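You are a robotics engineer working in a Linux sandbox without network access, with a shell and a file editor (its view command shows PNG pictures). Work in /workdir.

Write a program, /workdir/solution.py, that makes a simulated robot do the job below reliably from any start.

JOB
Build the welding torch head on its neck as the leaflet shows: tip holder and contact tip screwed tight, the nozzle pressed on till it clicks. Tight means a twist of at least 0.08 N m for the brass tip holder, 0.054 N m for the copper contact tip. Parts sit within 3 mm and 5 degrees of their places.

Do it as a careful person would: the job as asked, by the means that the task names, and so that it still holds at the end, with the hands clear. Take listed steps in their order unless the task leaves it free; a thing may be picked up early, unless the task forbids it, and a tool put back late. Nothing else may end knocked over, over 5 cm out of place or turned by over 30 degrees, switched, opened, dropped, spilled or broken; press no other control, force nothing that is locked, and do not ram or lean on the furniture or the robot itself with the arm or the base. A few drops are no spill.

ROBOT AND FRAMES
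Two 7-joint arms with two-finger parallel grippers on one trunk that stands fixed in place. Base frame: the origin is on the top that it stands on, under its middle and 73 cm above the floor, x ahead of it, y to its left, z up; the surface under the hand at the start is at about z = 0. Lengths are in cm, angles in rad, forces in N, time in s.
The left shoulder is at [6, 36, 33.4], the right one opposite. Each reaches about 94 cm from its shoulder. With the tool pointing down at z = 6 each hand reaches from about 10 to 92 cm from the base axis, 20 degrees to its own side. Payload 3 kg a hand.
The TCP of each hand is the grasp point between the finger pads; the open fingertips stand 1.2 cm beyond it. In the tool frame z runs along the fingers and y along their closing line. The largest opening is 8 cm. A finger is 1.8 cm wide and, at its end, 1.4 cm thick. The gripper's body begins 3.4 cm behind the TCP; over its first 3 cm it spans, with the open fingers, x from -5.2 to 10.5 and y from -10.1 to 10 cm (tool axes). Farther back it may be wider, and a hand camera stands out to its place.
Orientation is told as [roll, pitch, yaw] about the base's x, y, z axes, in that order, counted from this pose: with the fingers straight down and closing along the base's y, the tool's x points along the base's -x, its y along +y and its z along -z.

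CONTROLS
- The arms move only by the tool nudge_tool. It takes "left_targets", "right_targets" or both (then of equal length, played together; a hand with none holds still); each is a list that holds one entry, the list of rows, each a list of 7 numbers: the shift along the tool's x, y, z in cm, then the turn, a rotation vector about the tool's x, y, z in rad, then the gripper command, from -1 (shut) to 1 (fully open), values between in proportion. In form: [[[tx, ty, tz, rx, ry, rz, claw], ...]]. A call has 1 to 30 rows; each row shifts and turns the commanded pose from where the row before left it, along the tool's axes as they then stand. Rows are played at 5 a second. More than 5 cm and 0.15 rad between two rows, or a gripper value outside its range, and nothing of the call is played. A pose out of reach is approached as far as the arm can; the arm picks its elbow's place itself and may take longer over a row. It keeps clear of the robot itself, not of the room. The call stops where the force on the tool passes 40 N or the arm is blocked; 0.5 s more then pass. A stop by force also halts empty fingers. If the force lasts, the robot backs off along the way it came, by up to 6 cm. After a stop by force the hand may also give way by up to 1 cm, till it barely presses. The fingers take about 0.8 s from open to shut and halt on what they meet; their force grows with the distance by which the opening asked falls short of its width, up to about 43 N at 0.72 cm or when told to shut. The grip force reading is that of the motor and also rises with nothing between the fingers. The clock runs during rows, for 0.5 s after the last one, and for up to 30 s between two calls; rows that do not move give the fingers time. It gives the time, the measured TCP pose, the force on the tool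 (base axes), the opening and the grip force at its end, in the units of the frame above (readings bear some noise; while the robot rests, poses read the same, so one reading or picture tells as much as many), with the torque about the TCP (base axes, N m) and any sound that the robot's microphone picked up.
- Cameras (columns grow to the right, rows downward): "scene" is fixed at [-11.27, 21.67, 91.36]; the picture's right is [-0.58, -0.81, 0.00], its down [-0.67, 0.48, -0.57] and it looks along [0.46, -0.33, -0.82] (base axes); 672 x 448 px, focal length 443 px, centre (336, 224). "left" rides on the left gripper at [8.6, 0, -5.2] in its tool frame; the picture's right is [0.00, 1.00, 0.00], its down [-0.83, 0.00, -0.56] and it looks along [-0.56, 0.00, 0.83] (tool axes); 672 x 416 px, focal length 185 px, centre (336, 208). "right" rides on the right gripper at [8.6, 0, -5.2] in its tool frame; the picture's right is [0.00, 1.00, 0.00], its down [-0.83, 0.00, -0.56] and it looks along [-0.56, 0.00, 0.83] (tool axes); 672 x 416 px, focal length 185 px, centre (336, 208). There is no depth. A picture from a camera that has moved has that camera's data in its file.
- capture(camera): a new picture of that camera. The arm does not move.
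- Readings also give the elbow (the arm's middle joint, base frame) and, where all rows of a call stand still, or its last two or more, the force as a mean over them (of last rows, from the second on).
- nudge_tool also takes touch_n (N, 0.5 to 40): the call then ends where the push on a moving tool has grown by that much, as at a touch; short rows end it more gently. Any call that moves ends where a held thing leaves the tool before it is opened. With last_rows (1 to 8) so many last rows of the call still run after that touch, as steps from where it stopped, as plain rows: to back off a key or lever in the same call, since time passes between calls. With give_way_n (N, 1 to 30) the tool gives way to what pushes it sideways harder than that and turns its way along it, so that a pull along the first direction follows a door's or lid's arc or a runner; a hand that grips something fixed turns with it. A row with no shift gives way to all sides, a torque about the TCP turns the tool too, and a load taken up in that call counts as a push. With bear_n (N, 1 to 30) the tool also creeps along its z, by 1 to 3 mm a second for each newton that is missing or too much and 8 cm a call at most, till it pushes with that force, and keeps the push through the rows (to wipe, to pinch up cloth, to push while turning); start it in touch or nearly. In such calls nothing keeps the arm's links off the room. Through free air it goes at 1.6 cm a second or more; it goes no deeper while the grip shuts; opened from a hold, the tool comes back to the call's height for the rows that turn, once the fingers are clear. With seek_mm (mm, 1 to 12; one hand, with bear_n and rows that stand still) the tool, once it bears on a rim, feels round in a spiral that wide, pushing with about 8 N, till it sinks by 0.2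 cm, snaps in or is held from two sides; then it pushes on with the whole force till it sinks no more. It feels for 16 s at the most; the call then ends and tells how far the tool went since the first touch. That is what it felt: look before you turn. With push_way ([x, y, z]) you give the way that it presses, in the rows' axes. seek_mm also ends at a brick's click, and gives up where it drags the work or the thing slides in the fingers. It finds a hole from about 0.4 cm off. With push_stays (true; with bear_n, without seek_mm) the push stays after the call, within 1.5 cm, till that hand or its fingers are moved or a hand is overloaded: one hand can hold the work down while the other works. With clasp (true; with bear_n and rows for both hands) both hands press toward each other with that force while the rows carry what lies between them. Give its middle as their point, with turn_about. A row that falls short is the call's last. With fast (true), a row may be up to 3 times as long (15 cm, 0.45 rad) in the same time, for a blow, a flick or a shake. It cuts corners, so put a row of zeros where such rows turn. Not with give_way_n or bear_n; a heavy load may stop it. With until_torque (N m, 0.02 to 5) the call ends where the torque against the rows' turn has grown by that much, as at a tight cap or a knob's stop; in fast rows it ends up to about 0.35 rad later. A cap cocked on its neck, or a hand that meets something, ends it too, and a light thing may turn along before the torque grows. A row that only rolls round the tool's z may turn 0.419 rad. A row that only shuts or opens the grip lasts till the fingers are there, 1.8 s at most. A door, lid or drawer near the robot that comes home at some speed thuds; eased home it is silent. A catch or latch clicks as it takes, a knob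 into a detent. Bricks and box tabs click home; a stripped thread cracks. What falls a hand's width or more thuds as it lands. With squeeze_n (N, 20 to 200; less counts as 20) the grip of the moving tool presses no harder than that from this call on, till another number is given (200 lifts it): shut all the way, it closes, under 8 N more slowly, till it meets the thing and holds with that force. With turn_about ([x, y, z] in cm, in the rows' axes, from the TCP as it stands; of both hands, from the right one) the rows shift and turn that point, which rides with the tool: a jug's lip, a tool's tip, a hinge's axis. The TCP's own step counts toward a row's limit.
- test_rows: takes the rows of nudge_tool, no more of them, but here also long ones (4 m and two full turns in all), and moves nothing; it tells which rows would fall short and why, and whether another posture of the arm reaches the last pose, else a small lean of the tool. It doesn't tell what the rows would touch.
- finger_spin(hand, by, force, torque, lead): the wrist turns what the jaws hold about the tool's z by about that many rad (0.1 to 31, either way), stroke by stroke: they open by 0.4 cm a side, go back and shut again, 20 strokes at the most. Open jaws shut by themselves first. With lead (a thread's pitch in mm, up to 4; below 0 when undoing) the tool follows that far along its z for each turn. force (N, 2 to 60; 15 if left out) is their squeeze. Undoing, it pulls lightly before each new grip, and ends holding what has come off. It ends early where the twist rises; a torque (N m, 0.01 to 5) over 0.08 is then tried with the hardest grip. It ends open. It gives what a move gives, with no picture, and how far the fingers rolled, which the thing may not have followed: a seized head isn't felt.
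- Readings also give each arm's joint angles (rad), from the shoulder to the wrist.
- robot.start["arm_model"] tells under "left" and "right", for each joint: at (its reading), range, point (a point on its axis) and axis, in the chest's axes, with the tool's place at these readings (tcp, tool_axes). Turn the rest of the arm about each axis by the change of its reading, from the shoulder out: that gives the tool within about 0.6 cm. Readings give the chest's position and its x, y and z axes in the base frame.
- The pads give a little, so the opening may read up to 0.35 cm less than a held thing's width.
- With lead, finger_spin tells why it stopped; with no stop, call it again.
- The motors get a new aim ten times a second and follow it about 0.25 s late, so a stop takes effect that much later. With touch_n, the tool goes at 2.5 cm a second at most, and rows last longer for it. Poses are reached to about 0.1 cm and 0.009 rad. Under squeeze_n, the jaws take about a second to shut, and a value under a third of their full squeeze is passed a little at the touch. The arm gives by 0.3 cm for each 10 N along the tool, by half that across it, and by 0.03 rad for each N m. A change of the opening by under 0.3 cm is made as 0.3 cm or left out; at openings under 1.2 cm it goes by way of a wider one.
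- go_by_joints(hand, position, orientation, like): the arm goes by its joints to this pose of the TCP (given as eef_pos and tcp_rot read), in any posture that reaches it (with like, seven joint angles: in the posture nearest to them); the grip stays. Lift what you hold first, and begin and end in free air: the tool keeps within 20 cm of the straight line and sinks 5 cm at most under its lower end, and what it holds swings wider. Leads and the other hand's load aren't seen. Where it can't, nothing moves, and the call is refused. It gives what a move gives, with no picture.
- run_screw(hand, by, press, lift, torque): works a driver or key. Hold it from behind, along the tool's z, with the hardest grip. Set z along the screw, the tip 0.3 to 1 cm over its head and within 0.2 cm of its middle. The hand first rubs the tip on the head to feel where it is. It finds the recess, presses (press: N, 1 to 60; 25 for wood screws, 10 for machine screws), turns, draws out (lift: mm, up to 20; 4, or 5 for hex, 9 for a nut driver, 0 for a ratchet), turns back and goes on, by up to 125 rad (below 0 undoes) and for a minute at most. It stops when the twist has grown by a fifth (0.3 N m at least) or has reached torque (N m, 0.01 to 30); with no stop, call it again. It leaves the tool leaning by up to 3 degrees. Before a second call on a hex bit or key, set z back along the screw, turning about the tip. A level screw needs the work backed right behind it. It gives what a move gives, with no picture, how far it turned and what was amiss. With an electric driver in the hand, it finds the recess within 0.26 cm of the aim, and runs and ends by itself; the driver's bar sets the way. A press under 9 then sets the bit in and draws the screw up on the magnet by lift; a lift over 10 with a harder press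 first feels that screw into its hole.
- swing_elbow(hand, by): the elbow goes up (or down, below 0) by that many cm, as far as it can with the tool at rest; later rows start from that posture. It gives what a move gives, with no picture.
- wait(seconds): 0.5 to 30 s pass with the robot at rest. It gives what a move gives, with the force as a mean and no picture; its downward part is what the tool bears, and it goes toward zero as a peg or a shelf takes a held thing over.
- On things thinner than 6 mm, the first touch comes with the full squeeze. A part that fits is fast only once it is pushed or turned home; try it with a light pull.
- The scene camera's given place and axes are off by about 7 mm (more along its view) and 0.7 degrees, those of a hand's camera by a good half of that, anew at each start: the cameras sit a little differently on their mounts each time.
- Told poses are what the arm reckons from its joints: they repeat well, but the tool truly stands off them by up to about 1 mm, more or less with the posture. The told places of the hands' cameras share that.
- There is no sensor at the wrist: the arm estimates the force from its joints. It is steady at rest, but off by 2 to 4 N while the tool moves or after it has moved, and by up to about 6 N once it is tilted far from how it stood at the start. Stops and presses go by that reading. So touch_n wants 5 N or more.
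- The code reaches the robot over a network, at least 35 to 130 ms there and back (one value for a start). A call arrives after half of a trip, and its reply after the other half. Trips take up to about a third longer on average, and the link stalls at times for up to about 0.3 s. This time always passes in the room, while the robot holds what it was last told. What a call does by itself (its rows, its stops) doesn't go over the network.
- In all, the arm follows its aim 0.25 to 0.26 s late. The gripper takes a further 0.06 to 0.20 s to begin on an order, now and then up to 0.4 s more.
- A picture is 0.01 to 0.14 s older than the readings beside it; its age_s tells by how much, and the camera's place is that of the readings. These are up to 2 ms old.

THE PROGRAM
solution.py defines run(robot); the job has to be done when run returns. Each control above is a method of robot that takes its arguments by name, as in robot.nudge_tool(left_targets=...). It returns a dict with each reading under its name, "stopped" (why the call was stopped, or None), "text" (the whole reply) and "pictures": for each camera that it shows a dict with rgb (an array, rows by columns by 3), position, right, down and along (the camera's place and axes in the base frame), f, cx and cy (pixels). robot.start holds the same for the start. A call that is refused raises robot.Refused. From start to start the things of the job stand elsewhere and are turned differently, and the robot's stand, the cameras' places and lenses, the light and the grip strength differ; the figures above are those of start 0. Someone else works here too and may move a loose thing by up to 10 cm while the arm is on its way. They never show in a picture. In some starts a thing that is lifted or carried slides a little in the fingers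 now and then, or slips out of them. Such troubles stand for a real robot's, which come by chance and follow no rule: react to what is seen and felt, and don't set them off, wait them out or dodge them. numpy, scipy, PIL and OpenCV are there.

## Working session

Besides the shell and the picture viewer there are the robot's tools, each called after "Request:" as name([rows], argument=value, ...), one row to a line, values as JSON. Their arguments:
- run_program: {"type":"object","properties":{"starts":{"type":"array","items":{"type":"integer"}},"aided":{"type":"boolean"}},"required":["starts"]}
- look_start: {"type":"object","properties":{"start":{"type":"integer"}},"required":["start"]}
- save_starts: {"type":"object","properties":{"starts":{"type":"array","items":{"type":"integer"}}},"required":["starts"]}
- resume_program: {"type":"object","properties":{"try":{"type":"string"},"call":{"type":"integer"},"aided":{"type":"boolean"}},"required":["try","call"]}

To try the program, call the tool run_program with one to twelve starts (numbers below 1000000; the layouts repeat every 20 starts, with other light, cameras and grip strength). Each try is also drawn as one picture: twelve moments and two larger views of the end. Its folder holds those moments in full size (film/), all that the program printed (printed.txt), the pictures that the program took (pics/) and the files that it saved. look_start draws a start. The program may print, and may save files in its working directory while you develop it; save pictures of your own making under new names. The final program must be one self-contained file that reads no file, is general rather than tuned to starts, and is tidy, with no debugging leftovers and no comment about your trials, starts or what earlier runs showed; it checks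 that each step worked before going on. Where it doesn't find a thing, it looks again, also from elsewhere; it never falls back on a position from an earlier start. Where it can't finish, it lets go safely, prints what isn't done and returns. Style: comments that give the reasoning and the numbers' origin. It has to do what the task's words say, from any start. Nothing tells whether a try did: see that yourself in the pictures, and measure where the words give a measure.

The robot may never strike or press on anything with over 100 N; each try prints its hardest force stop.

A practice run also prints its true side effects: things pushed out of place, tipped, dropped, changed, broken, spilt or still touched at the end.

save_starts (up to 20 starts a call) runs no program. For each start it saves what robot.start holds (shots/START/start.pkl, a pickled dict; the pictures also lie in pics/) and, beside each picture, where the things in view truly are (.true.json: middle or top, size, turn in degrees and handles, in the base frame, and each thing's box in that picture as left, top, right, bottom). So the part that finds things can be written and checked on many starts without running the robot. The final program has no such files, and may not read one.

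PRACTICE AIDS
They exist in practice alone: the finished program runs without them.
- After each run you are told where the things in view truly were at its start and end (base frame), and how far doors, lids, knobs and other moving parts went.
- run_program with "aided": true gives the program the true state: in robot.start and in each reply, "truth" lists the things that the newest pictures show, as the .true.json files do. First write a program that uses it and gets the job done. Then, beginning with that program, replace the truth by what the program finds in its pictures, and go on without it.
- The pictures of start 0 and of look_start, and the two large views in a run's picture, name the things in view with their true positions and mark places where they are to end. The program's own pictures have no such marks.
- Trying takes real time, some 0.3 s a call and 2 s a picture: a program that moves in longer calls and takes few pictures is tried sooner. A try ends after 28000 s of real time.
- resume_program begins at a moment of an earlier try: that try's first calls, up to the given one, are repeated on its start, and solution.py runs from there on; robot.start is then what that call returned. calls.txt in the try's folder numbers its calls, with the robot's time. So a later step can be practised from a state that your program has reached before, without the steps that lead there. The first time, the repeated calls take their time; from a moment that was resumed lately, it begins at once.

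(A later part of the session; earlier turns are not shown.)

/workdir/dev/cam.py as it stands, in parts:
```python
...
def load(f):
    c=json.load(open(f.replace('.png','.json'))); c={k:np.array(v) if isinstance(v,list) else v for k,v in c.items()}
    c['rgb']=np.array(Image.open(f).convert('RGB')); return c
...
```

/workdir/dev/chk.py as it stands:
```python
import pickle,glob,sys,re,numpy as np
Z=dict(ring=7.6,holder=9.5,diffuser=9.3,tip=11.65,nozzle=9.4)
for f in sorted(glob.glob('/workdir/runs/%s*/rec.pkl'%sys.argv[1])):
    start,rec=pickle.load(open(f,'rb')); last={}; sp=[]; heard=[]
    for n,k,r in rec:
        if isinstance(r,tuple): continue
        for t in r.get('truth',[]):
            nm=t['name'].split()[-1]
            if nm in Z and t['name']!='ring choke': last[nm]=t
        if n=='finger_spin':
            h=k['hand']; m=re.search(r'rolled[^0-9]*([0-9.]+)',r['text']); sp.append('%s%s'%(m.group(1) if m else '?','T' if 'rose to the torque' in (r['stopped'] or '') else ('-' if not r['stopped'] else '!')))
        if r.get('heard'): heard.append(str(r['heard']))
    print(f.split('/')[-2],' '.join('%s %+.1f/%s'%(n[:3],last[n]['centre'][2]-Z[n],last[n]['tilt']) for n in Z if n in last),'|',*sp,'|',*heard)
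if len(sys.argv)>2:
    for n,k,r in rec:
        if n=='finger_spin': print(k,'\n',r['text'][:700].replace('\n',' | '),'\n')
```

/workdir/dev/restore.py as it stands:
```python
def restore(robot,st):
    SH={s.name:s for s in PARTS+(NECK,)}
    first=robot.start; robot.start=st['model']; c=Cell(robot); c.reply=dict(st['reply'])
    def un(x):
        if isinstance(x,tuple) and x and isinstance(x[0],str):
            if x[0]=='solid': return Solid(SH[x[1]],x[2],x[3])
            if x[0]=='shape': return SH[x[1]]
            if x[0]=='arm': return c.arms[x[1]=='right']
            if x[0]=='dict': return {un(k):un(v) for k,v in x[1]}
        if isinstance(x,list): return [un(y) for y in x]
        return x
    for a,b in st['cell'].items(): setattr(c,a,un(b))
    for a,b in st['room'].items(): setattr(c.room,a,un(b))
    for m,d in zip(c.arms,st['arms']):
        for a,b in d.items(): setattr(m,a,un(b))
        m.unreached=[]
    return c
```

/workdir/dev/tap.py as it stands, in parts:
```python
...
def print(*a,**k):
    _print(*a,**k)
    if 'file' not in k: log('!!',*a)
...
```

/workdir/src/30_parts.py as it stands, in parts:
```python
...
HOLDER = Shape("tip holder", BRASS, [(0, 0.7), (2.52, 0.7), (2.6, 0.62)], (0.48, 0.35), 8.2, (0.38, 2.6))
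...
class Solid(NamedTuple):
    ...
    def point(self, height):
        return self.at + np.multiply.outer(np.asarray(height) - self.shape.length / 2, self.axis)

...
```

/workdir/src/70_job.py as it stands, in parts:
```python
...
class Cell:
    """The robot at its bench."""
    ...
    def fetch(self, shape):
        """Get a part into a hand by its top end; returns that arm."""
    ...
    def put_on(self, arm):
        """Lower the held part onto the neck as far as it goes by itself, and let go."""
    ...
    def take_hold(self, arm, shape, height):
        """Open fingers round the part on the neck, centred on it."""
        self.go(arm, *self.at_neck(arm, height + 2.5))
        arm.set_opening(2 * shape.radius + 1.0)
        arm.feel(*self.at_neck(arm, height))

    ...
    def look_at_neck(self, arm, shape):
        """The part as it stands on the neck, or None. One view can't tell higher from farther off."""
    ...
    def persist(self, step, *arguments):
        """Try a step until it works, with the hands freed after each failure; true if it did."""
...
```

```bash
cd /workdir && sed -n 200,430p src/70_job.py
```

```text
        arm.rise(grasp.p[2] + 3.5)
        return arm, grasp.purpose

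    def set_down(self, arm):
        """Put what a hand holds on a free part of the bench."""
        pose = next((pose for pose in free_places(arm.held, self.room) if arm.reaches(*pose)), None)
        if not pose:
            raise Trouble("there is no free place on the bench")
        self.go(arm, pose[0] + 2.5 * UP, pose[1], then=pose)
        arm.feel(*pose)
        arm.check_hold()
        solid = arm.held.out_of(arm.p, arm.R)
        arm.let_go()
        self.room.loose[solid.shape] = solid
        arm.move(arm.p + (4 + solid.at[2]) * UP)

    def clear_neck(self):
        """The growing head would be in the way of a hand that reaches for a part close to the neck."""
        for shape, solid in list(self.room.loose.items()):
            if shape is not RING and np.linalg.norm((solid.at - self.room.neck.at)[:2]) < 5:
                arm, _ = self.pick(shape)
                if arm.held:
                    self.set_down(arm)

    def check_grip(self, arm):
        """See how the part sits in the fingers now; returns it in the base frame."""
        solid = refit_held(arm.held.out_of(arm.p, arm.R), arm.look(), arm.p, arm.R)
        arm.held = solid.into(arm.p, arm.R)
        return solid

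    def hand_over(self, giver):
        """A part that lay is held across the fingers. The other hand takes it by its top end,
        at right angles to the first, and so has it along its own axis; returns that hand."""
        taker, shape = self.other(giver), giver.held.shape
        # Here both hands can lean by 45 degrees, and keep clear of what is built.
        meeting = np.array([36.0, 0, max(15, self.room.top + 6.5)])
        giver.travel(meeting, frame([0, -giver.side, -1], np.array([0, giver.side, -1.0])))
        solid, views = self.check_grip(giver), []

        def pose(offset, roll=0.0):
            # The taker's fingertips, 1.2 cm beyond its TCP, stay 0.2 cm short of the giver's fingers.
            corners = giver.p + np.array([(-0.9, 0, 1.2), (-0.9, 0, -0.2)]) @ giver.R.T
            height = max(shape.top_grip, np.max((corners - solid.point(0)) @ solid.axis) + 1.4)
            # A part that has swung toward the giver's palm would bring the two hands together.
            if not -0.2 < solid.axis @ giver.R[:, 2] < 0.6 or height > shape.length + 0.7:
                raise Trouble(f"the {shape.name} sits badly in the fingers")
            R = frame(-solid.axis, giver.R[:, 2])
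            return solid.point(height) + R @ offset, R @ turn([0, 0, roll])

        taker.set_opening(2 * shape.radius + 2.0)
        self.room.loose[shape] = solid  # to be kept clear of
        try:
            taker.travel(*pose([-3, 0, -6]), then=pose([0, 0, 0]))
        finally:
            del self.room.loose[shape]
        # The first view shows the top end; the second, with the wrist rolled, how deep the part
        # sits in the giver's fingers, which is where it will sit across the taker's.
        roll, steps = 1.3 * np.sign(taker.roll_room()), np.linspace(-0.4, 0.4, 9)
        for offset, roll in (([-3, 0, -6], 0), ([0, 0, -4], roll), ([0, 0, -4], 0), ([0, 0, 0], 0)):
            taker.move(*pose(offset, roll))
            views.append(taker.look())
            giver.check_hold()
            shifts = grid(steps, steps, steps if len(views) == 2 else [0.0]) @ taker.R.T
            score, solid = search([solid], views, shifts)[0]
            solid = refine(solid, views, giver.R, [0.15, 0.15, 0.15, 1e-3, 0.03, 0.01])
            if score < 0.35 or (shape is HOLDER and wide_bore_votes(solid, views) < -0.05):
                raise Trouble(f"the {shape.name} does not show its top end to the other hand")
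        taker.move(*pose([0, 0, 0]))
        taker.grip(solid)
        giver.let_go()
        giver.move(giver.p - 7 * giver.R[:, 2])
        giver.rest()
        return taker

    def fetch(self, shape):
        """Get a part into a hand by its top end; returns that arm."""
        for _ in range(6):
            arm, purpose = self.pick(shape)
            if purpose in ("fit", "pass"):
                return self.hand_over(arm) if purpose == "pass" else arm
            if arm.held:
                self.set_down(arm)
        raise Trouble(f"the {shape.name} won't lie so that it can be taken")

    # -------- fitting it

    def put_on(self, arm):
        """Lower the held part onto the neck as far as it goes by itself, and let go."""
        shape, self.fitter = arm.held.shape, arm
        above, rest = self.room.top + 0.8, shape.seat + STANDS_PROUD[shape]

        def pose(bottom):
            p, R = self.at_neck(arm, bottom)
            R = R @ bend(arm.held.axis, -UP)
            return p - R @ arm.held.point(0), R

        def bottom():
            arm.check_hold()
            return arm.held.out_of(arm.p, arm.R).point(0)[2]

        for _ in range(3):
            self.go(arm, *pose(above + 1.2), then=pose(rest))
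            self.check_grip(arm)
            arm.move(*pose(above))
            arm.feel(*pose(rest - 0.2))
            if shape in THREADS:  # it goes on by a mere 0.3 cm, so only the feel tells hole from rim
                on = arm.seek() and bottom() < rest + 0.4
            else:  # a part that is well on, but binds, drops home once it is let go
                if bottom() > rest + 0.15:
                    arm.seek()
                on = bottom() < max(rest + 0.15, self.room.top - 1.0)
            if on:
                arm.let_go()
                return
            arm.rise(pose(above + 1.2)[0][2])
        raise Trouble(f"the {shape.name} catches on a rim")

    def take_hold(self, arm, shape, height):
        """Open fingers round the part on the neck, centred on it."""
        self.go(arm, *self.at_neck(arm, height + 2.5))
        arm.set_opening(2 * shape.radius + 1.0)
        arm.feel(*self.at_neck(arm, height))

    def take_off(self, arm, solid):
        """Lift a part that has stuck on its way down, to put it on anew."""
        self.take_hold(arm, solid.shape, solid.point(solid.shape.top_grip)[2])
        arm.grip(solid)
        arm.rise(self.room.top + 2.0 + solid.shape.top_grip)

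    def screw(self, arm, solid):
        """Run a part down its thread and tighten it; true if the wrist felt it tight."""
        shape, (pitch, tight) = solid.shape, THREADS[solid.shape]
        self.take_hold(arm, shape, solid.point(shape.length - (0.2 if shape is HOLDER else 0.8))[2])
        for _ in range(3):  # the thread takes up to five turns, and a call makes two or three
            stopped = arm.call("finger_spin", hand=arm.hand, by=31, force=22, torque=1.5 * tight, lead=pitch)
            if stopped:
                break
        felt = "rose to the torque" in (stopped or "")
        if felt:  # a little more for a margin; the fingers begin to slip at about 2.5 times the twist
            arm.call("finger_spin", hand=arm.hand, by=1.0, force=30, torque=1.8 * tight, lead=pitch)
        arm.let_go()
        return felt

    def press(self, arm, solid):
        """Press the nozzle home; true if it clicked, or was down already and took the push."""
        self.take_hold(arm, NOZZLE, solid.point(NOZZLE.top_grip)[2])
        arm.grip(solid)
        # It snaps in at about 12 N; the arm gives 0.75 cm under the 25 N that are allowed.
        pushed = arm.feel(*self.at_neck(arm, NOZZLE.seat + NOZZLE.top_grip - 1.0), force=25)
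        clicked = bool(self.reply.get("heard"))
        arm.let_go()
        return clicked or (pushed and solid.point(0)[2] < NOZZLE.seat + SEATED)

    def look_at_neck(self, arm, shape):
        """The part as it stands on the neck, or None. One view can't tell higher from farther off."""
        height = shape.seat + STANDS_PROUD[shape] + shape.length + 2.0
        arm.rise(height)
        arm.set_opening(6.0)
        self.go(arm, *self.at_neck(arm, height))
        views = []
        for swing in (1.3 * arm.side, 0.0):
            arm.move(*self.at_neck(arm, height, swing))
            views.append(arm.look())
        return find_on_neck(self.room.on_neck(shape, arm.neck), views)

    def fit(self, shape):
        """Each step is chosen by what the neck shows after the one before."""
        fast = not STANDS_PROUD[shape]
        for _ in range(6):
            seen = self.fitter and shape not in self.room.loose and self.look_at_neck(self.fitter, shape)
            if not seen:
                self.put_on(self.fetch(shape))
                continue
            gap = seen.point(0)[2] - shape.seat
            if fast and gap < SEATED:
                self.room.built.append(shape)
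                self.fitter = None
                return
            if not STANDS_PROUD[shape] or gap > STANDS_PROUD[shape] + 0.5:
                self.take_off(self.fitter, seen)
                self.put_on(self.fitter)
            else:
                fast = self.press(self.fitter, seen) if shape is NOZZLE else self.screw(self.fitter, seen)
        raise Trouble(f"the {shape.name} won't go home")

    # -------- the whole

    def recover(self):
        """Back empty hands out the way they came, and put down what a hand holds."""
        for arm in sorted(self.arms, key=lambda arm: arm.held is not None):
            if arm.held and arm.opening > 0.5:
                self.set_down(arm)
            elif not arm.resting:
                if arm.claw == -1:
                    arm.let_go(1.0)
                if arm.p[2] < 30:
                    arm.play(arm.rows(arm.p - 5 * arm.R[:, 2], step=1.0))

    def park(self):
        for arm in sorted(self.arms, key=lambda arm: -arm.side * arm.p[1]):
            arm.rest()

    def persist(self, step, *arguments):
        """Try a step until it works, with the hands freed after each failure; true if it did."""
        for attempt in range(15):
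            try:
                if attempt:
                    self.recover()
                step(*arguments)
                return True
            except (Trouble, self.robot.Refused) as trouble:
                print(f"Attempt {attempt + 1}: {trouble}.")
        return False


def run(robot):
    cell = Cell(robot)
    if cell.persist(cell.prepare):
        cell.persist(cell.clear_neck)
        for shape in PARTS:
            if not cell.persist(cell.fit, shape):
                cell.persist(cell.recover)
                break
    cell.persist(cell.park)
    missing = [shape.name for shape in PARTS if shape not in cell.room.built]
    print("Not fitted: " + ", ".join(missing) + "." if missing else "The torch head is built.")
```

```bash
cd /workdir && python3 dev/chk.py 049 && python3 - <<'E'
import pickle,glob
f=sorted(glob.glob('runs/049*/rec.pkl'))
for g in f[:12]:
    start,rec=pickle.load(open(g,'rb'))
    for i,(n,k,r) in enumerate(rec):
        if n=='finger_spin' and k['by']==1.0 and not r['stopped']:
            print(g,k); print(r['text'][:900].replace('\n',' | '))
            print([ (kk,vv) for kk,vv in r.items() if kk not in('text','truth','pictures') and not kk.startswith(('left','right','chest'))])
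            print('PREV',rec[i-1][2]['text'][:900].replace('\n',' | '))
            raise SystemExit
E
```

```text
049_start200 rin +0.0/0 hol +0.0/0 dif +0.0/0 tip -0.1/0 noz +0.1/1 | 20.42- 6.737T 0.035T 20.246- 4.555T 0.035T | snap
049_start201 rin +0.0/0 hol -0.1/0 dif +0.0/0 tip -0.1/0 noz +0.1/0 | 20.246- 7.365T 0.035T 20.246- 5.009T 0.454T | snap
049_start202 rin +0.0/0 hol +0.0/0 dif +0.0/0 tip +0.0/0 noz +0.1/1 | 20.071- 6.999T 0.035T 20.071- 5.009T 0.052T | snap
049_start203 rin +0.0/0 hol +0.0/0 dif +0.0/0 tip +0.0/0 noz +0.1/1 | 19.373- 5.812T 0.035T 17.628- 7.243T 0.052T | snap
049_start204 rin +0.0/0 hol -0.1/0 dif +0.0/0 tip -0.1/0 noz +0.1/1 | 20.246- 6.807T 0.454T 20.246- 5.009T 0.995- | snap
049_start205 rin +0.0/0 hol +0.0/0 dif +0.0/0 tip +0.0/0 noz +0.1/1 | 19.199- 6.597T 0.035T 19.024- 5.445T 0.035T | snap
049_start206 rin +0.0/0 hol -0.1/0 dif +0.0/0 tip -0.1/0 noz +0.1/1 | 20.246- 6.789T 0.401T 20.246- 5.463T 0.035T | snap
049_start207 rin +0.0/0 hol -0.1/0 dif +0.0/0 tip -0.1/0 noz +0.1/0 | 20.246- 6.789T 0.995- 20.246- 5.428T 0.995- | snap
049_start208 rin +0.0/0 hol +0.0/0 dif +0.0/0 tip +0.0/0 noz +0.1/0 | 17.104- 9.948T 0.035T 20.246- 5.603T 0.035T | snap
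049_start209 rin +0.0/0 hol -0.1/0 dif +0.0/0 tip -0.1/0 noz +0.2/1 | 20.246- 7.243T 0.995- 20.246- 4.992T 0.995- | snap
049_start210 rin +0.0/0 hol +0.0/0 dif +0.0/0 tip +0.0/0 noz +0.1/1 | 19.199- 8.587T 0.035T 17.453- 7.243T 0.035T | snap
049_start211 rin +0.0/0 hol -0.1/0 dif +0.0/0 tip -0.1/0 noz +0.2/1 | 17.802- 9.495T 0.035T 20.071- 7.4T 0.035T | thud snap
runs/049_start204/rec.pkl {'hand': 'left', 'by': 1.0, 'force': 30, 'torque': 0.0972, 'lead': 1.0}
t: 969.1 | left_eef_pos: [32.07, -2.98, 12.13] | left_tcp_rot: [-0.007, 0.01, 1.838] | left_wrist_force: [0.8, -0.1, 3.3] | left_mean force: [0.66, -0.1, 3.06] | left_ft_torque: [-0.1, -0.07, 0.05] | left_opening: 1.63 | left_finger_force: 0.0 | left_joint angles: [-0.216, 0.414, 1.121, 2.471, -0.712, 0.588, -2.96] | left_elbow: [23.21, 32.18, 60.9] | right_eef_pos: [54.95, -62.0, 37.77] | right_tcp_rot: [0.033, 0.054, 0.086] | right_wrist_force: [0.9, 0.8, 0.7] | right_mean force: [0.68, 0.79, 0.57] | right_ft_torque: [-0.04, 0.17, -0.11] | right_opening: 2.47 | right_finger_force: 0.1 | right_joint angles: [-1.672, 0.075, 1.213, 1.902, -0.073, 1.278, -0.518] | right_elbow: [13.2, -41.99, 64.7] | chest position: [-0.0, -0.01, 33.4] | chest axes: [[1.0, 0.0, 0.0], [0.0, 1.0, 0.0], [0.0, 0.0, 1.0]] | fingers rolled: 0.995 | strokes: 1
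[('stopped', None), ('t', 969.1), ('fingers rolled', 0.995), ('strokes', 1)]
PREV t: 961.5 | left_eef_pos: [32.08, -3.01, 12.17] | left_tcp_rot: [0.002, 0.012, 2.834] | left_wrist_force: [1.0, -1.3, 2.4] | left_mean force: [0.99, -1.3, 2.46] | left_ft_torque: [0.1, -0.06, -0.02] | left_opening: 1.73 | left_finger_force: 0.0 | left_joint angles: [0.024, 0.272, 0.902, 2.494, -0.463, 0.51, -2.135] | left_elbow: [19.31, 29.2, 62.5] | right_eef_pos: [54.95, -62.0, 37.77] | right_tcp_rot: [0.033, 0.054, 0.086] | right_wrist_force: [0.0, 1.0, 0.5] | right_mean force: [0.07, 0.92, 0.48] | right_ft_torque: [-0.06, 0.04, -0.07] | right_opening: 2.47 | right_finger_force: 0.0 | right_joint angles: [-1.672, 0.077, 1.213, 1.902, -0.073, 1.278, -0.518] | right_elbow: [13.2, -41.99, 64.7] | chest position: [-0.0, -0.01, 33.4] | chest axes: [[1.0, 0.0, 0.0], [0.0, 1.0, 0.0], [0.0, 0.0, 1.0]] | fingers rolled: 5.009 | strokes: 4 | stopped: the twist at the wrist rose to the torque asked for
```

```bash
cd /workdir && ls runs/049_start200 && cat runs/049_start200/printed.txt | head -30; for f in runs/049_start200/*.json runs/049_start200/*.txt; do echo $f; done
```

```text
calls.txt
film
film.png
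log.txt
notes.pkl
pics
printed.txt
rec.pkl
solution.py
The torch head is built.
runs/049_start200/*.json
runs/049_start200/calls.txt
runs/049_start200/log.txt
runs/049_start200/printed.txt
```

```bash
cd /workdir && python3 - <<'E'
import pickle,glob
for g in ['runs/049_start207/rec.pkl','runs/049_start200/rec.pkl','runs/049_start209/rec.pkl']:
    start,rec=pickle.load(open(g,'rb'))
    print(g)
    for i,(n,k,r) in enumerate(rec):
        if n=='finger_spin':
            tr=[t for t in r.get('truth',[]) if 'holder' in t['name'] or 'contact' in t['name']]
            print(i,k['by'],k['torque'],r['fingers rolled'],r['strokes'],r[k['hand']+'_eef_pos'],r[k['hand']+'_ft_torque'],[{a:b for a,b in t.items() if a not in('box','size')} for t in tr][:1] if i%1000==0 else '')
    n,k,r=[x for x in rec if not isinstance(x[2],tuple) and x[2].get('truth')][-1]
    print([{a:b for a,b in t.items()} for t in r['truth'] if 'contact' in t['name']])
E
```

```text
runs/049_start207/rec.pkl
200 31 0.12 20.246 7 [32.07, -7.85, 10.3] [-0.08, -0.34, -0.08] 
201 31 0.12 6.789 6 [32.06, -7.98, 10.22] [0.07, -0.23, -0.05] 
202 1.0 0.14400000000000002 0.995 2 [31.97, -8.01, 10.19] [0.14, -0.33, 0.01] 
331 31 0.081 20.246 7 [32.02, -8.0, 12.2] [-0.14, 0.05, -0.03] 
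332 31 0.081 5.428 5 [31.98, -8.0, 12.11] [-0.06, -0.18, 0.18] 
333 1.0 0.0972 0.995 1 [31.97, -7.98, 12.11] [-0.15, -0.07, 0.17] 
[{'name': 'copper contact tip', 'centre': [32.0, -8.0, 11.6], 'size': [1.0, 1.0, 3.1], 'yaw': -56.0, 'tilt': 0, 'foot_top_z': [10.1, 13.2]}]
runs/049_start200/rec.pkl
199 31 0.12 20.42 8 [36.97, -8.0, 10.47] [0.15, -0.04, 0.03] 
200 31 0.12 6.737 5 [36.95, -7.98, 10.32] [0.35, -0.24, 0.06] 
201 1.0 0.14400000000000002 0.035 2 [36.95, -7.99, 10.32] [0.14, 0.01, -0.1] 
341 31 0.081 20.246 7 [36.98, -8.01, 12.22] [0.26, -0.23, 0.02] 
342 31 0.081 4.555 4 [36.97, -8.06, 12.09] [0.18, -0.08, 0.12] 
343 1.0 0.0972 0.035 2 [36.97, -8.05, 12.1] [0.13, -0.28, 0.28] 
[{'name': 'copper contact tip', 'centre': [37.0, -8.0, 11.6], 'size': [1.0, 1.0, 3.1], 'yaw': 33.0, 'tilt': 0, 'foot_top_z': [10.1, 13.2]}]
runs/049_start209/rec.pkl
258 31 0.12 20.246 7 [31.97, -7.97, 10.55] [0.05, -0.11, -0.03] 
259 31 0.12 7.243 6 [31.99, -8.0, 10.49] [0.03, 0.13, -0.02] 
260 1.0 0.14400000000000002 0.995 2 [31.99, -8.0, 10.46] [0.07, -0.12, 0.02] 
446 31 0.081 20.246 7 [32.01, -7.94, 12.25] [0.25, -0.17, -0.08] 
447 31 0.081 4.992 4 [32.02, -8.02, 12.09] [0.31, 0.12, 0.0] 
448 1.0 0.0972 0.995 2 [31.99, -8.0, 12.11] [0.18, -0.11, -0.04] 
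[{'name': 'copper contact tip', 'centre': [32.0, -8.0, 11.6], 'size': [1.0, 1.0, 3.1], 'yaw': -96.0, 'tilt': 0, 'foot_top_z': [10.1, 13.2]}]
```

```bash
cd /workdir && grep -n finger_spin runs/049_start207/calls.txt | cut -c1-200; cat dev/mkres.py | head -30; cat dev/tap.py | head -60
```

```text
201:201 413.6 s finger_spin
202:202 466.8 s finger_spin
203:203 481.6 s finger_spin
332:332 750.8 s finger_spin
333:333 791.4 s finger_spin
334:334 800.2 s finger_spin
"""mkres.py RUN CALL SCRIPT: solution.py = src + tap + the state after that call + SCRIPT (uses cell, left, right, robot)"""
import sys,glob,base64,zlib,textwrap,os,subprocess
run,call,script=sys.argv[1:4]
f=f'/workdir/runs/{run}/state{call}.pkl'
if not os.path.exists(f): subprocess.run(['python3','/workdir/dev/replay.py',run,call])
s=''.join(open(x).read() for x in sorted(glob.glob('/workdir/src/*.py'))+['/workdir/dev/tap.py','/workdir/dev/restore.py'])
s+='import base64,zlib\n_ST=%r\n'%base64.b64encode(zlib.compress(open(f,'rb').read()))
s+='def _run(robot):\n    cell=restore(robot,_pk.loads(zlib.decompress(base64.b64decode(_ST)))); left,right=cell.arms\n'+textwrap.indent(open(script).read(),'    ')
compile(s,'x','exec'); open('/workdir/solution.py','w').write(s)


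# ---- development only: records every call
import pickle as _pk, time as _tm, traceback as _tb
np.set_printoptions(precision=2, suppress=True, linewidth=200)
def log(*a):
    with open('log.txt','a') as f: print(*a,file=f)
_NOTES=[]; _T=[None]
def _f(x):
    if isinstance(x,Solid): return '%s@%s/%s'%(x.shape.name.split()[-1],x.at.round(2),x.axis.round(3))
    if isinstance(x,Grasp): return '%s p%s rpy%s op%.1f c%.2f'%(x.purpose,x.p.round(2),np.degrees(Rotation.from_matrix(x.R@TOOL_DOWN).as_euler('xyz')).round(),x.opening,x.cost)
    if isinstance(x,Arm): return x.hand
    if isinstance(x,Shape): return x.name
    if isinstance(x,View): return 'v%d'%x.n
    if isinstance(x,(tuple,list)): return '('+', '.join(_f(y) for y in x)+')'
    if isinstance(x,(float,np.floating)): return '%.3f'%x
    if isinstance(x,Cell): return ''
    return str(x).replace('\n','')[:60]
def _plain(x):
    if isinstance(x,Solid): return ('solid',x.shape.name,x.at,x.axis)
    if isinstance(x,View): return ('view',x.n)
    if isinstance(x,(Arm,Cell,Shape,Grasp)): return _f(x)
    if isinstance(x,(tuple,list)): return [_plain(y) for y in x]
    return x
def _wrap(owner,name,args=True,enter=False):
    g=owner if isinstance(owner,dict) else None
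    fn=g[name] if g is not None else getattr(owner,name)
    def w(*a,**k):
        if enter: log('>>',name,_f(a) if args else '')
        A=_plain(a); t=_tm.process_time(); r=fn(*a,**k)
        if not enter: log('  =',name,_f(a) if args else '','->',_f(r),'%.1fs'%(_tm.process_time()-t)); _NOTES.append((name,A,_plain(r)))
        return r
    if g is not None: g[name]=w
    else: setattr(owner,name,w)
for _n in _WRAP_FUNCS if '_WRAP_FUNCS' in globals() else ('settle','shows','refit_held','find_on_neck','wide_bore_votes'):
    if _n in globals(): _wrap(globals(),_n)
for _n in ('choose_grasp',): _wrap(Cell,_n)
for _n in ('survey','measure_neck','inspect','straddle','set_down','hand_over','put_on','screw','press','fit','recover','take_off','park'):
    if hasattr(Cell,_n): _wrap(Cell,_n,enter=True)
_cal=calibrate
def calibrate(p):
    r=_cal(p); log('  = calibrate',r[0].round(3).tolist(),'%.2f'%r[1]); return r
_look=Arm.look; _VIEWS={}
def _lk(s):
    v=_look(s); v.n=len(_T[0].rec); _VIEWS[v.n]=(v.at,v.axes,v.screens,s.gain); return v
Arm.look=_lk
_loc=Room.locate
def _lc(s,*a):
    t=_tm.process_time(); _loc(s,*a); log('  = locate',*['%s%s'%(x.name.split()[-1],s.loose[x].at.round(1) if x in s.loose else None) for x in PARTS if x not in s.built],'%.0fs'%(_tm.process_time()-t))
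Room.locate=_lc
_mn=Cell.measure_neck
def _m(s,a): _mn(s,a); log('  = neck',a.hand,a.neck.at.round(3).tolist())
Cell.measure_neck=_m
class _Tap:
    def __init__(s,r): s._r=r; s.start=r.start; s.Refused=r.Refused; s.rec=[]
    def __getattr__(s,n):
        def f(**k):
            short={a:(b if 'targets' not in a else len(b[0])) for a,b in k.items() if a not in('like','orientation','position','hand','camera','push_way')}
            try: r=getattr(s._r,n)(**k)
            except s.Refused as e:
```

```bash
cd /workdir && python3 - <<'E'
import pickle
start,rec=pickle.load(open('runs/049_start207/rec.pkl','rb'))
print(rec[332][1],rec[333][1])
E
cat > solution.py <<'E'
def run(robot):
    hand='right'
    import numpy as np
    hand=min(('left','right'),key=lambda h:robot.start[h+'_eef_pos'][2])
    def tr(tag):
        r=robot.capture(camera=hand)
        print(tag,[(t['name'],t['centre'],t['yaw']) for t in r['truth'] if 'contact' in t['name'] or 'tip holder' in t['name']])
    tr('begin')
    for force,tq in ((30,0.097),(30,0.097),(30,0.097),(30,0.12),(30,0.15)):
        r=robot.finger_spin(hand=hand,by=1.0,force=force,torque=tq,lead=1.0)
        tr('%s %s rolled %s strokes %s %s heard %s'%(force,tq,r['fingers rolled'],r['strokes'],r['stopped'],r.get('heard')))
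E
```

```text
{'hand': 'right', 'by': 31, 'force': 22, 'torque': 0.081, 'lead': 1.0} {'hand': 'right', 'by': 1.0, 'force': 30, 'torque': 0.0972, 'lead': 1.0}
```

Request:
resume_program(try="049_start207", call=333, aided=true)

```text
start 207: the program ran to its end; ended at 859 s after 11 calls; force stops 0; side effects: none; picture: runs/050_start207/film.png
truly, at the start (base frame, cm): insulator ring middle [26.9, -8.0, 0.6], turned -40.0 degrees; gas diffuser middle [25.9, -13.6, 1.1], turned -10.0 degrees; brass tip holder middle [24.9, 5.7, 0.7], turned -171.0 degrees; copper contact tip middle [40.1, -9.3, 0.5], turned 135.0 degrees; gas nozzle middle [32.9, 10.6, 1.2], turned 45.0 degrees; torch head leaflet middle [57.5, -8.5, 13.3], turned -91.0 degrees; striped capacitor middle [37.0, -36.5, 3.5], turned -90.0 degrees; board relay middle [37.5, -42.9, 2.1], turned 0.0 degrees; striped capacitor middle [30.0, -36.5, 3.5], turned 0.0 degrees; power board leaflet middle [57.4, -60.0, 13.3], turned -90.0 degrees; board relay middle [30.5, -42.9, 2.1], turned 0.0 degrees; pink parts pad middle [30.0, -39.5, 0.6], turned -90.0 degrees; striped capacitor middle [23.0, -36.5, 3.5], turned 180.0 degrees
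truly, at the end (base frame, cm): insulator ring middle [32.0, -8.0, 7.6], turned -14.0 degrees; gas diffuser middle [32.0, -8.0, 9.3], turned 41.0 degrees; brass tip holder middle [32.0, -8.0, 9.4], turned 58.0 degrees; copper contact tip middle [32.0, -8.0, 11.6], turned -102.0 degrees; gas nozzle middle [32.9, 10.6, 1.2], turned 45.0 degrees; contact tip rack middle [21.0, -14.5, 0.6], turned -90.0 degrees; torch head leaflet middle [57.5, -8.5, 13.3], turned -91.0 degrees; striped capacitor middle [30.0, -36.5, 3.5], turned 0.0 degrees; striped capacitor middle [37.0, -36.5, 3.5], turned -90.0 degrees; striped capacitor middle [23.0, -36.5, 3.5], turned 180.0 degrees; pink parts pad middle [30.0, -39.5, 0.6], turned -90.0 degrees; board relay middle [30.5, -42.9, 2.1], turned 0.0 degrees; board relay middle [37.5, -42.9, 2.1], turned 0.0 degrees; ring choke middle [23.0, -42.9, 2.6], turned 0.0 degrees
begin [('brass tip holder', [32.0, -8.0, 9.4], 120.0), ('copper contact tip', [32.0, -8.0, 11.6], -38.0), ('contact tip rack', [21.0, -14.5, 0.6], -90.0)]
30 0.097 rolled 0.035 strokes 2 the twist at the wrist rose to the torque asked for heard None [('brass tip holder', [32.0, -8.0, 9.4], 108.0), ('copper contact tip', [32.0, -8.0, 11.6], -52.0), ('contact tip rack', [21.0, -14.5, 0.6], -90.0)]
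30 0.097 rolled 0.349 strokes 2 the twist at the wrist rose to the torque asked for heard None [('brass tip holder', [32.0, -8.0, 9.4], 96.0), ('copper contact tip', [32.0, -8.0, 11.6], -64.0), ('contact tip rack', [21.0, -14.5, 0.6], -90.0)]
30 0.097 rolled 0.035 strokes 2 the twist at the wrist rose to the torque asked for heard None [('brass tip holder', [32.0, -8.0, 9.4], 96.0), ('copper contact tip', [32.0, -8.0, 11.6], -63.0), ('contact tip rack', [21.0, -14.5, 0.6], -90.0)]
30 0.12 rolled 0.035 strokes 2 the twist at the wrist rose to the torque asked for heard None [('brass tip holder', [32.0, -8.0, 9.4], 94.0), ('copper contact tip', [32.0, -8.0, 11.6], -65.0), ('contact tip rack', [21.0, -14.5, 0.6], -90.0)]
30 0.15 rolled 0.995 strokes 1 None heard None [('brass tip holder', [32.0, -8.0, 9.4], 58.0), ('copper contact tip', [32.0, -8.0, 11.6], -102.0), ('contact tip rack', [21.0, -14.5, 0.6], -90.0)]
```

```bash
cd /workdir && cat > solution.py <<'E'
def run(robot):
    import numpy as np
    hand=min(('left','right'),key=lambda h:robot.start[h+'_eef_pos'][2])
    def yaw():
        r=robot.capture(camera=hand)
        return [(t['centre'][2],t['yaw']) for t in r['truth'] if 'tip holder' in t['name']]
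    def rows(rs,claw,**k): return robot.nudge_tool(**{hand+'_targets':[[list(r)+[claw] for r in rs]]},**k)
    def tq(n=12):
        v=[robot.wait(seconds=0.5)[hand+'_ft_torque'][2] for _ in range(n)]
        return '%.3f+-%.3f'%(np.mean(v),np.std(v)/np.sqrt(n))
    print('begin',yaw(),robot.start[hand+'_joint angles'],robot.start[hand+'_opening'])
    r=robot.finger_spin(hand=hand,by=4.5,force=22,lead=1.25); print(r['fingers rolled'],r['stopped'],yaw(),r[hand+'_joint angles'][6])
    op=r[hand+'_opening']; cl=op/4-1
    for stroke in range(3):
        rows([[0,0,0,0,0,-0.3]]*5+[[0]*6]*2,cl)
        print('free',tq())
        rows([[0]*6],-1.0,squeeze_n=200)
        print('gripped',tq(),yaw())
        for i in range(6):
            r=rows([[0,0,0.002,0,0,0.125]]*2+[[0]*6]*2,-1.0)
            print(stroke,i,'roll %.3f'%r[hand+'_tcp_rot'][2],tq(),yaw(),r.get('heard'),r[hand+'_finger_force'])
        rows([[0]*6],cl)
E
```

```text
(no output)
```

Request:
resume_program(try="049_start207", call=201, aided=true)

```text
start 207: the program ran to its end; ended at 809 s after 339 calls; force stops 0; side effects: none; picture: runs/051_start207/film.png
truly, at the start (base frame, cm): insulator ring middle [26.9, -8.0, 0.6], turned -40.0 degrees; gas diffuser middle [25.9, -13.6, 1.1], turned -10.0 degrees; brass tip holder middle [24.9, 5.7, 0.7], turned -171.0 degrees; copper contact tip middle [40.1, -9.3, 0.5], turned 135.0 degrees; gas nozzle middle [32.9, 10.6, 1.2], turned 45.0 degrees; torch head leaflet middle [57.5, -8.5, 13.3], turned -91.0 degrees; striped capacitor middle [37.0, -36.5, 3.5], turned -90.0 degrees; board relay middle [37.5, -42.9, 2.1], turned 0.0 degrees; striped capacitor middle [30.0, -36.5, 3.5], turned 0.0 degrees; power board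 leaflet middle [57.4, -60.0, 13.3], turned -90.0 degrees; board relay middle [30.5, -42.9, 2.1], turned 0.0 degrees; pink parts pad middle [30.0, -39.5, 0.6], turned -90.0 degrees; striped capacitor middle [23.0, -36.5, 3.5], turned 180.0 degrees
truly, at the end (base frame, cm): insulator ring middle [32.0, -8.0, 7.6], turned 65.0 degrees; gas diffuser middle [25.9, -13.6, 1.1], turned -10.0 degrees; brass tip holder middle [32.0, -8.0, 9.5], turned -174.0 degrees; copper contact tip middle [40.1, -9.3, 0.5], turned 135.0 degrees; gas nozzle middle [32.9, 10.6, 1.2], turned 45.0 degrees; contact tip rack middle [21.0, -14.5, 0.6], turned -90.0 degrees; torch head leaflet middle [57.5, -8.5, 13.3], turned -91.0 degrees; striped capacitor middle [30.0, -36.5, 3.5], turned 0.0 degrees; striped capacitor middle [37.0, -36.5, 3.5], turned -90.0 degrees; power board leaflet middle [57.4, -60.0, 13.3], turned -90.0 degrees; striped capacitor middle [23.0, -36.5, 3.5], turned 180.0 degrees; pink parts pad middle [30.0, -39.5, 0.6], turned -90.0 degrees; board relay middle [30.5, -42.9, 2.1], turned 0.0 degrees; board relay middle [37.5, -42.9, 2.1], turned 0.0 degrees; ring choke middle [23.0, -42.9, 2.6], turned 0.0 degrees
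begin [(9.6, -109.0)] [-0.038, 0.592, 1.019, 2.306, -0.845, 0.684, -3.44] 2.22
4.503 None [(9.5, -7.0)] -1.84
free -0.104+-0.003
gripped -0.091+-0.003 [(9.5, -7.0)]
0 0 roll -2.028 0.013+-0.003 [(9.5, -21.0)] None 36.0
0 1 roll -2.278 0.036+-0.004 [(9.5, -35.0)] None 35.5
0 2 roll -2.528 0.003+-0.003 [(9.5, -49.0)] None 36.3
0 3 roll -2.777 -0.073+-0.003 [(9.5, -64.0)] None 36.1
0 4 roll -3.028 0.072+-0.003 [(9.5, -78.0)] None 36.2
0 5 roll 3.007 -0.022+-0.005 [(9.5, -92.0)] None 36.3
free -0.009+-0.002
gripped -0.000+-0.003 [(9.5, -92.0)]
1 0 roll -2.028 -0.008+-0.004 [(9.5, -106.0)] None 35.5
1 1 roll -2.278 0.028+-0.005 [(9.5, -121.0)] None 35.7
1 2 roll -2.524 0.002+-0.004 [(9.5, -135.0)] None 35.7
1 3 roll -2.771 -0.071+-0.003 [(9.5, -149.0)] None 36.3
1 4 roll -3.021 0.031+-0.003 [(9.5, -161.0)] None 36.0
1 5 roll 3.007 0.057+-0.003 [(9.5, -163.0)] None 36.0
free 0.135+-0.004
gripped 0.146+-0.003 [(9.5, -163.0)]
2 0 roll -2.026 -0.047+-0.003 [(9.5, -164.0)] None 36.4
2 1 roll -2.271 -0.033+-0.003 [(9.5, -165.0)] None 36.6
2 2 roll -2.524 0.113+-0.004 [(9.5, -169.0)] None 36.0
2 3 roll -2.775 0.013+-0.004 [(9.5, -170.0)] None 35.7
2 4 roll -3.021 -0.082+-0.003 [(9.5, -171.0)] None 35.6
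2 5 roll 3.007 0.032+-0.004 [(9.5, -174.0)] None 35.8
```

```bash
cd /workdir && python3 - <<'E'
import pickle,glob
for g in sorted(glob.glob('runs/049*/rec.pkl')):
    start,rec=pickle.load(open(g,'rb'))
    out=[];last=None;on=False
    for i,(n,k,r) in enumerate(rec):
        if isinstance(r,tuple): continue
        if n=='finger_spin': out.append('S%.2f%s'%(r['fingers rolled'],'T' if r['stopped'] else '')); on=True
        if n=='capture' and on:
            h=[(t['centre'][2],t['yaw']) for t in r.get('truth',[]) if 'tip holder' in t['name']]
            if h and h!=last: out.append('%.1f/%d'%h[0]); last=h
    print(g[5:17],*out)
E
```

```text
049_start200 S20.42 S6.74T S0.04T 9.5/-70 S20.25 S4.55T S0.04T
049_start201 S20.25 S7.37T S0.04T 9.5/-52 S20.25 S5.01T S0.45T 9.4/-122
049_start202 S20.07 S7.00T S0.04T 9.5/-133 S20.07 S5.01T S0.05T
049_start203 S19.37 S5.81T S0.04T 9.5/-35 S17.63 S7.24T S0.05T
049_start204 S20.25 S6.81T S0.45T 9.5/157 S20.25 S5.01T S0.99 9.4/62
049_start205 S19.20 S6.60T S0.04T 9.5/-57 S19.02 S5.45T S0.04T
049_start206 S20.25 S6.79T S0.40T 9.5/-168 9.5/-169 S20.25 S5.46T S0.04T 9.4/105 9.4/107
049_start207 S20.25 S6.79T S0.99 9.5/-167 S20.25 S5.43T S0.99 9.4/101
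049_start208 S17.10 S9.95T S0.04T 9.5/49 S20.25 S5.60T S0.04T
049_start209 S20.25 S7.24T S0.99 9.5/157 S20.25 S4.99T S0.99 9.4/89
049_start210 S19.20 S8.59T S0.04T 9.5/-93 S17.45 S7.24T S0.04T
049_start211 S17.80 S9.49T S0.04T 9.5/-77 S20.07 S7.40T S0.04T 9.4/136 9.4/135 9.4/136
```

```bash
cd /workdir && cat > solution.py <<'E'
def run(robot):
    import numpy as np
    hand=min(('left','right'),key=lambda h:robot.start[h+'_eef_pos'][2])
    def yaw():
        r=robot.capture(camera=hand)
        return [(t['centre'][2],t['yaw']) for t in r['truth'] if 'tip holder' in t['name'] or 'insulator' in t['name']]
    def rows(rs,claw,**k): return robot.nudge_tool(**{hand+'_targets':[[list(r)+[claw] for r in rs]]},**k)
    r=robot.finger_spin(hand=hand,by=6.0,force=22,lead=1.25); print(r['fingers rolled'],r['stopped'],yaw(),r[hand+'_joint angles'][6])
    op=r[hand+'_opening']; cl=op/4-1
    for T in (0.02,0.03,0.04,0.05,0.06,0.08,0.1,0.12,0.15,0.2,0.25,0.3):
        q=r[hand+'_joint angles'][6]; d=q+1.2
        n=int(abs(d)/0.3)+1
        rows([[0,0,0,0,0,d/n]]*n+[[0]*6]*2,cl)
        a=rows([[0]*6]*3,-1.0,squeeze_n=200)
        r=rows([[0,0,0.001,0,0,0.05]]*24,-1.0,until_torque=T)
        print(T,'rolled %.3f'%(a[hand+'_joint angles'][6]-r[hand+'_joint angles'][6]),(r['stopped'] or '')[:60],yaw(),r.get('heard'),r[hand+'_finger_force'],r[hand+'_opening'],r[hand+'_wrist_force'])
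        r=rows([[0]*6],cl)
E
```

```text
(no output)
```

Request:
resume_program(try="049_start207", call=201, aided=true)

```text
start 207: the program ran to its end; ended at 524 s after 62 calls; force stops 0; side effects: none; picture: runs/052_start207/film.png
truly, at the start (base frame, cm): insulator ring middle [26.9, -8.0, 0.6], turned -40.0 degrees; gas diffuser middle [25.9, -13.6, 1.1], turned -10.0 degrees; brass tip holder middle [24.9, 5.7, 0.7], turned -171.0 degrees; copper contact tip middle [40.1, -9.3, 0.5], turned 135.0 degrees; gas nozzle middle [32.9, 10.6, 1.2], turned 45.0 degrees; torch head leaflet middle [57.5, -8.5, 13.3], turned -91.0 degrees; striped capacitor middle [37.0, -36.5, 3.5], turned -90.0 degrees; board relay middle [37.5, -42.9, 2.1], turned 0.0 degrees; striped capacitor middle [30.0, -36.5, 3.5], turned 0.0 degrees; power board leaflet middle [57.4, -60.0, 13.3], turned -90.0 degrees; board relay middle [30.5, -42.9, 2.1], turned 0.0 degrees; pink parts pad middle [30.0, -39.5, 0.6], turned -90.0 degrees; striped capacitor middle [23.0, -36.5, 3.5], turned 180.0 degrees
truly, at the end (base frame, cm): insulator ring middle [32.0, -8.0, 7.6], turned 12.0 degrees; gas diffuser middle [25.9, -13.6, 1.1], turned -10.0 degrees; brass tip holder middle [32.0, -8.0, 9.4], turned 113.0 degrees; copper contact tip middle [40.1, -9.3, 0.5], turned 135.0 degrees; gas nozzle middle [32.9, 10.6, 1.2], turned 45.0 degrees; contact tip rack middle [21.0, -14.5, 0.6], turned -90.0 degrees; torch head leaflet middle [57.5, -8.5, 13.3], turned -91.0 degrees; striped capacitor middle [30.0, -36.5, 3.5], turned 0.0 degrees; striped capacitor middle [37.0, -36.5, 3.5], turned -90.0 degrees; power board leaflet middle [57.4, -60.0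, 13.3], turned -90.0 degrees; striped capacitor middle [23.0, -36.5, 3.5], turned 180.0 degrees; pink parts pad middle [30.0, -39.5, 0.6], turned -90.0 degrees; board relay middle [30.5, -42.9, 2.1], turned 0.0 degrees; board relay middle [37.5, -42.9, 2.1], turned 0.0 degrees; ring choke middle [23.0, -42.9, 2.6], turned 0.0 degrees
6.004 None [(7.6, 113.0), (9.5, -93.0)] -3.154
0.02 rolled 0.176 stopped in row 6 (left hand): the torque grew by the amount  [(7.6, 112.0), (9.5, -104.0)] None 36.2 1.31 [-0.9, 0.3, 0.6]
0.03 rolled 0.563 stopped in row 15 (left hand): the torque grew by the amount [(7.6, 90.0), (9.5, -141.0)] None 35.6 1.35 [-1.7, 1.0, -0.3]
0.04 rolled 0.005 stopped in row 2 (left hand): the torque grew by the amount  [(7.6, 90.0), (9.5, -141.0)] None 35.6 1.35 [-1.6, -0.1, -0.5]
0.05 rolled 0.015 stopped in row 2 (left hand): the torque grew by the amount  [(7.6, 89.0), (9.5, -142.0)] None 36.7 1.34 [-0.9, 1.0, 0.1]
0.06 rolled 0.037 stopped in row 3 (left hand): the torque grew by the amount  [(7.6, 87.0), (9.5, -145.0)] None 35.7 1.33 [-1.1, 0.5, -0.8]
0.08 rolled 0.070 stopped in row 3 (left hand): the torque grew by the amount  [(7.6, 82.0), (9.5, -149.0)] None 35.5 1.31 [-1.5, 0.1, -0.6]
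0.1 rolled 0.022 stopped in row 2 (left hand): the torque grew by the amount  [(7.6, 82.0), (9.5, -150.0)] None 35.8 1.31 [-2.1, 1.2, -0.4]
0.12 rolled 0.012 stopped in row 2 (left hand): the torque grew by the amount  [(7.6, 82.0), (9.5, -149.0)] None 36.2 1.31 [-2.9, 0.3, 0.1]
0.15 rolled 0.068 stopped in row 3 (left hand): the torque grew by the amount  [(7.6, 79.0), (9.5, -153.0)] None 35.9 1.31 [-1.2, 0.3, -0.9]
0.2 rolled 1.059  [(7.6, 40.0), (9.5, 146.0)] None 35.7 1.31 [-1.4, -0.7, -0.5]
0.25 rolled 0.407 stopped in row 10 (left hand): the torque grew by the amount [(7.6, 16.0), (9.5, 120.0)] None 35.8 1.35 [-2.4, 1.6, -0.4]
0.3 rolled 1.049  [(7.6, 12.0), (9.4, 113.0)] None 36.2 1.34 [-1.3, 2.0, -0.3]
```

```bash
cd /workdir && python3 - <<'E'
import pickle,glob
for g in sorted(glob.glob('runs/049*/rec.pkl')+glob.glob('runs/048*/rec.pkl')):
    start,rec=pickle.load(open(g,'rb'))
    out=[];last=None;on=False
    ff={}
    for i,(n,k,r) in enumerate(rec):
        if isinstance(r,tuple): continue
        if n=='nudge_tool' and k.get('squeeze_n')==40:
            h='left' if 'left_targets' in k else 'right'; ff[h]=r[h+'_finger_force']
        if n=='finger_spin':
            h=k['hand']
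            out.append('%s%.2f%s/%d'%(h[0],r['fingers rolled'],'T' if r['stopped'] else '',r['strokes'])); on=True; pos=r[h+'_eef_pos']
        if n=='capture' and on:
            h=[(t['centre'][2],t['yaw']) for t in r.get('truth',[]) if 'tip holder' in t['name']]
            if h and h!=last and (not last or abs(h[0][1]-last[0][1])>3): out.append('[%.1f/%d]'%h[0]); last=h
    print(g[5:17],[round(x) for x in pos[:2]],ff,*out)
E
grep -n finger_spin runs/049_start200/calls.txt
```

```text
048_start100 [37, -8] {'left': 33.0, 'right': 33.0} r20.25/7 r9.51T/6 r0.02T/2 [9.5/142] r20.25/7 r4.55T/4 r0.04T/2
048_start103 [37, 7] {'right': 25.4, 'left': 25.4} l19.37/7 l8.39T/6 l0.19T/2 [9.5/-105] r17.63/7 r7.24T/5 r0.99/2
048_start109 [32, -8] {'left': 30.7, 'right': 30.7} l20.25/7 l6.47T/6 l0.37T/2 [9.5/-110] l20.25/7 l5.20T/4 l0.99/1
048_start112 [32, -3] {'left': 28.2, 'right': 28.1} l20.25/7 l7.28T/5 l0.04T/2 [9.5/-159] l20.25/7 l8.15T/6 l0.99/2 [9.4/65]
048_start113 [32, 2] {'right': 29.2, 'left': 28.1} l19.55/7 l7.49T/5 l0.52T/2 [9.5/-119] r20.07/7 r5.01T/4 r0.04T/2
048_start116 [37, 2] {'left': 24.9, 'right': 25.0} l20.07/7 l8.32T/6 l0.65T/2 [9.5/-106] l20.07/7 l4.99T/4 l0.04T/2
049_start200 [37, -8] {'left': 27.1, 'right': 27.5} r20.42/8 r6.74T/5 r0.04T/2 [9.5/-70] r20.25/7 r4.55T/4 r0.04T/2
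049_start201 [32, -3] {'left': 36.3, 'right': 35.7} l20.25/7 l7.37T/5 l0.04T/2 [9.5/-52] l20.25/7 l5.01T/4 l0.45T/2 [9.4/-122]
049_start202 [37, -8] {'right': 41.9, 'left': 42.0} l20.07/7 l7.00T/5 l0.04T/2 [9.5/-133] l20.07/7 l5.01T/4 l0.05T/2
049_start203 [37, 7] {'right': 39.3, 'left': 38.5} l19.37/7 l5.81T/4 l0.04T/2 [9.5/-35] r17.63/7 r7.24T/5 r0.05T/2
049_start204 [32, -3] {'left': 38.4, 'right': 39.2} l20.25/7 l6.81T/5 l0.45T/2 [9.5/157] l20.25/7 l5.01T/4 l0.99/1 [9.4/62]
049_start205 [37, 12] {'right': 27.0, 'left': 26.7} l19.20/7 l6.60T/5 l0.04T/2 [9.5/-57] l19.02/7 l5.45T/4 l0.04T/2
049_start206 [32, -3] {'right': 40.6, 'left': 41.0} l20.25/7 l6.79T/6 l0.40T/2 [9.5/-168] l20.25/7 l5.46T/4 l0.04T/2 [9.4/105]
049_start207 [32, -8] {'right': 36.2, 'left': 35.9} l20.25/7 l6.79T/6 l0.99/2 [9.5/-167] r20.25/7 r5.43T/5 r0.99/1 [9.4/101]
049_start208 [32, -8] {'left': 42.5, 'right': 42.1} r17.10/6 r9.95T/6 r0.04T/2 [9.5/49] l20.25/7 l5.60T/6 l0.04T/2
049_start209 [32, -8] {'left': 42.4, 'right': 42.0} l20.25/7 l7.24T/6 l0.99/2 [9.5/157] l20.25/7 l4.99T/4 l0.99/2 [9.4/89]
049_start210 [37, 12] {'right': 30.4, 'left': 29.2} l19.20/7 l8.59T/5 l0.04T/2 [9.5/-93] r17.45/7 r7.24T/6 r0.04T/2
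049_start211 [37, 2] {'right': 30.9, 'left': 31.0} r17.80/7 r9.49T/6 r0.04T/2 [9.5/-77] l20.07/7 l7.40T/8 l0.04T/2 [9.4/136]
200:200 410.5 s finger_spin
201:201 453.4 s finger_spin
202:202 464.9 s finger_spin
342:342 748.5 s finger_spin
343:343 780.8 s finger_spin
344:344 792.5 s finger_spin
```

```bash
cd /workdir && cat > dev/curve.py <<'E'


def curve(robot,hand,word='tip holder',first=6.0,lead=1.25,Ts=(0.04,0.06,0.08,0.1,0.12,0.15,0.18,0.21,0.25,0.3)):
    import numpy as np
    def yaw():
        r=robot.capture(camera=hand)
        return [(t['centre'][2],int(t['yaw'])) for t in r['truth'] if 'tip holder' in t['name'] or 'insulator' in t['name'] or 'copper' in t['name'] if t['centre'][2]>5]
    def rows(rs,claw,**k): return robot.nudge_tool(**{hand+'_targets':[[list(r)+[claw] for r in rs]]},**k)
    r=robot.finger_spin(hand=hand,by=first,force=22,lead=lead); print(r['fingers rolled'],r['stopped'],yaw())
    op=r[hand+'_opening']; cl=op/4-1
    for T in Ts:
        out=[]
        for rep in range(4):
            q=r[hand+'_joint angles'][6]; d=q+1.2
            n=int(abs(d)/0.3)+1
            rows([[0,0,0,0,0,d/n]]*n+[[0]*6]*2,cl)
            a=rows([[0]*6]*3,-1.0,squeeze_n=200)
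            r=rows([[0,0,0.0004,0,0,0.02]]*30,-1.0,until_torque=T); st=r['stopped']
            out.append('%.2f%s%s%s'%(a[hand+'_joint angles'][6]-r[hand+'_joint angles'][6],'T' if st else '',yaw(),r.get('heard') or ''))
            r=rows([[0]*6],cl)
            if st: break
        print(T,*out)
E
cat src/*.py dev/curve.py > solution.py; cat >> solution.py <<'E'

def run(robot):
    cell=Cell(robot); cell.persist(cell.prepare)
    def f():
        cell.put_on(cell.fetch(HOLDER))
    cell.persist(f); arm=cell.fitter
    seen=cell.look_at_neck(arm,HOLDER)
    cell.take_hold(arm,HOLDER,seen.point(HOLDER.length-0.2)[2])
    r=robot.finger_spin(hand=arm.hand,by=19,force=22,lead=1.25); print(r['fingers rolled'],r['stopped'])
    curve(robot,arm.hand,first=6.5)
E
```

```text
(no output)
```

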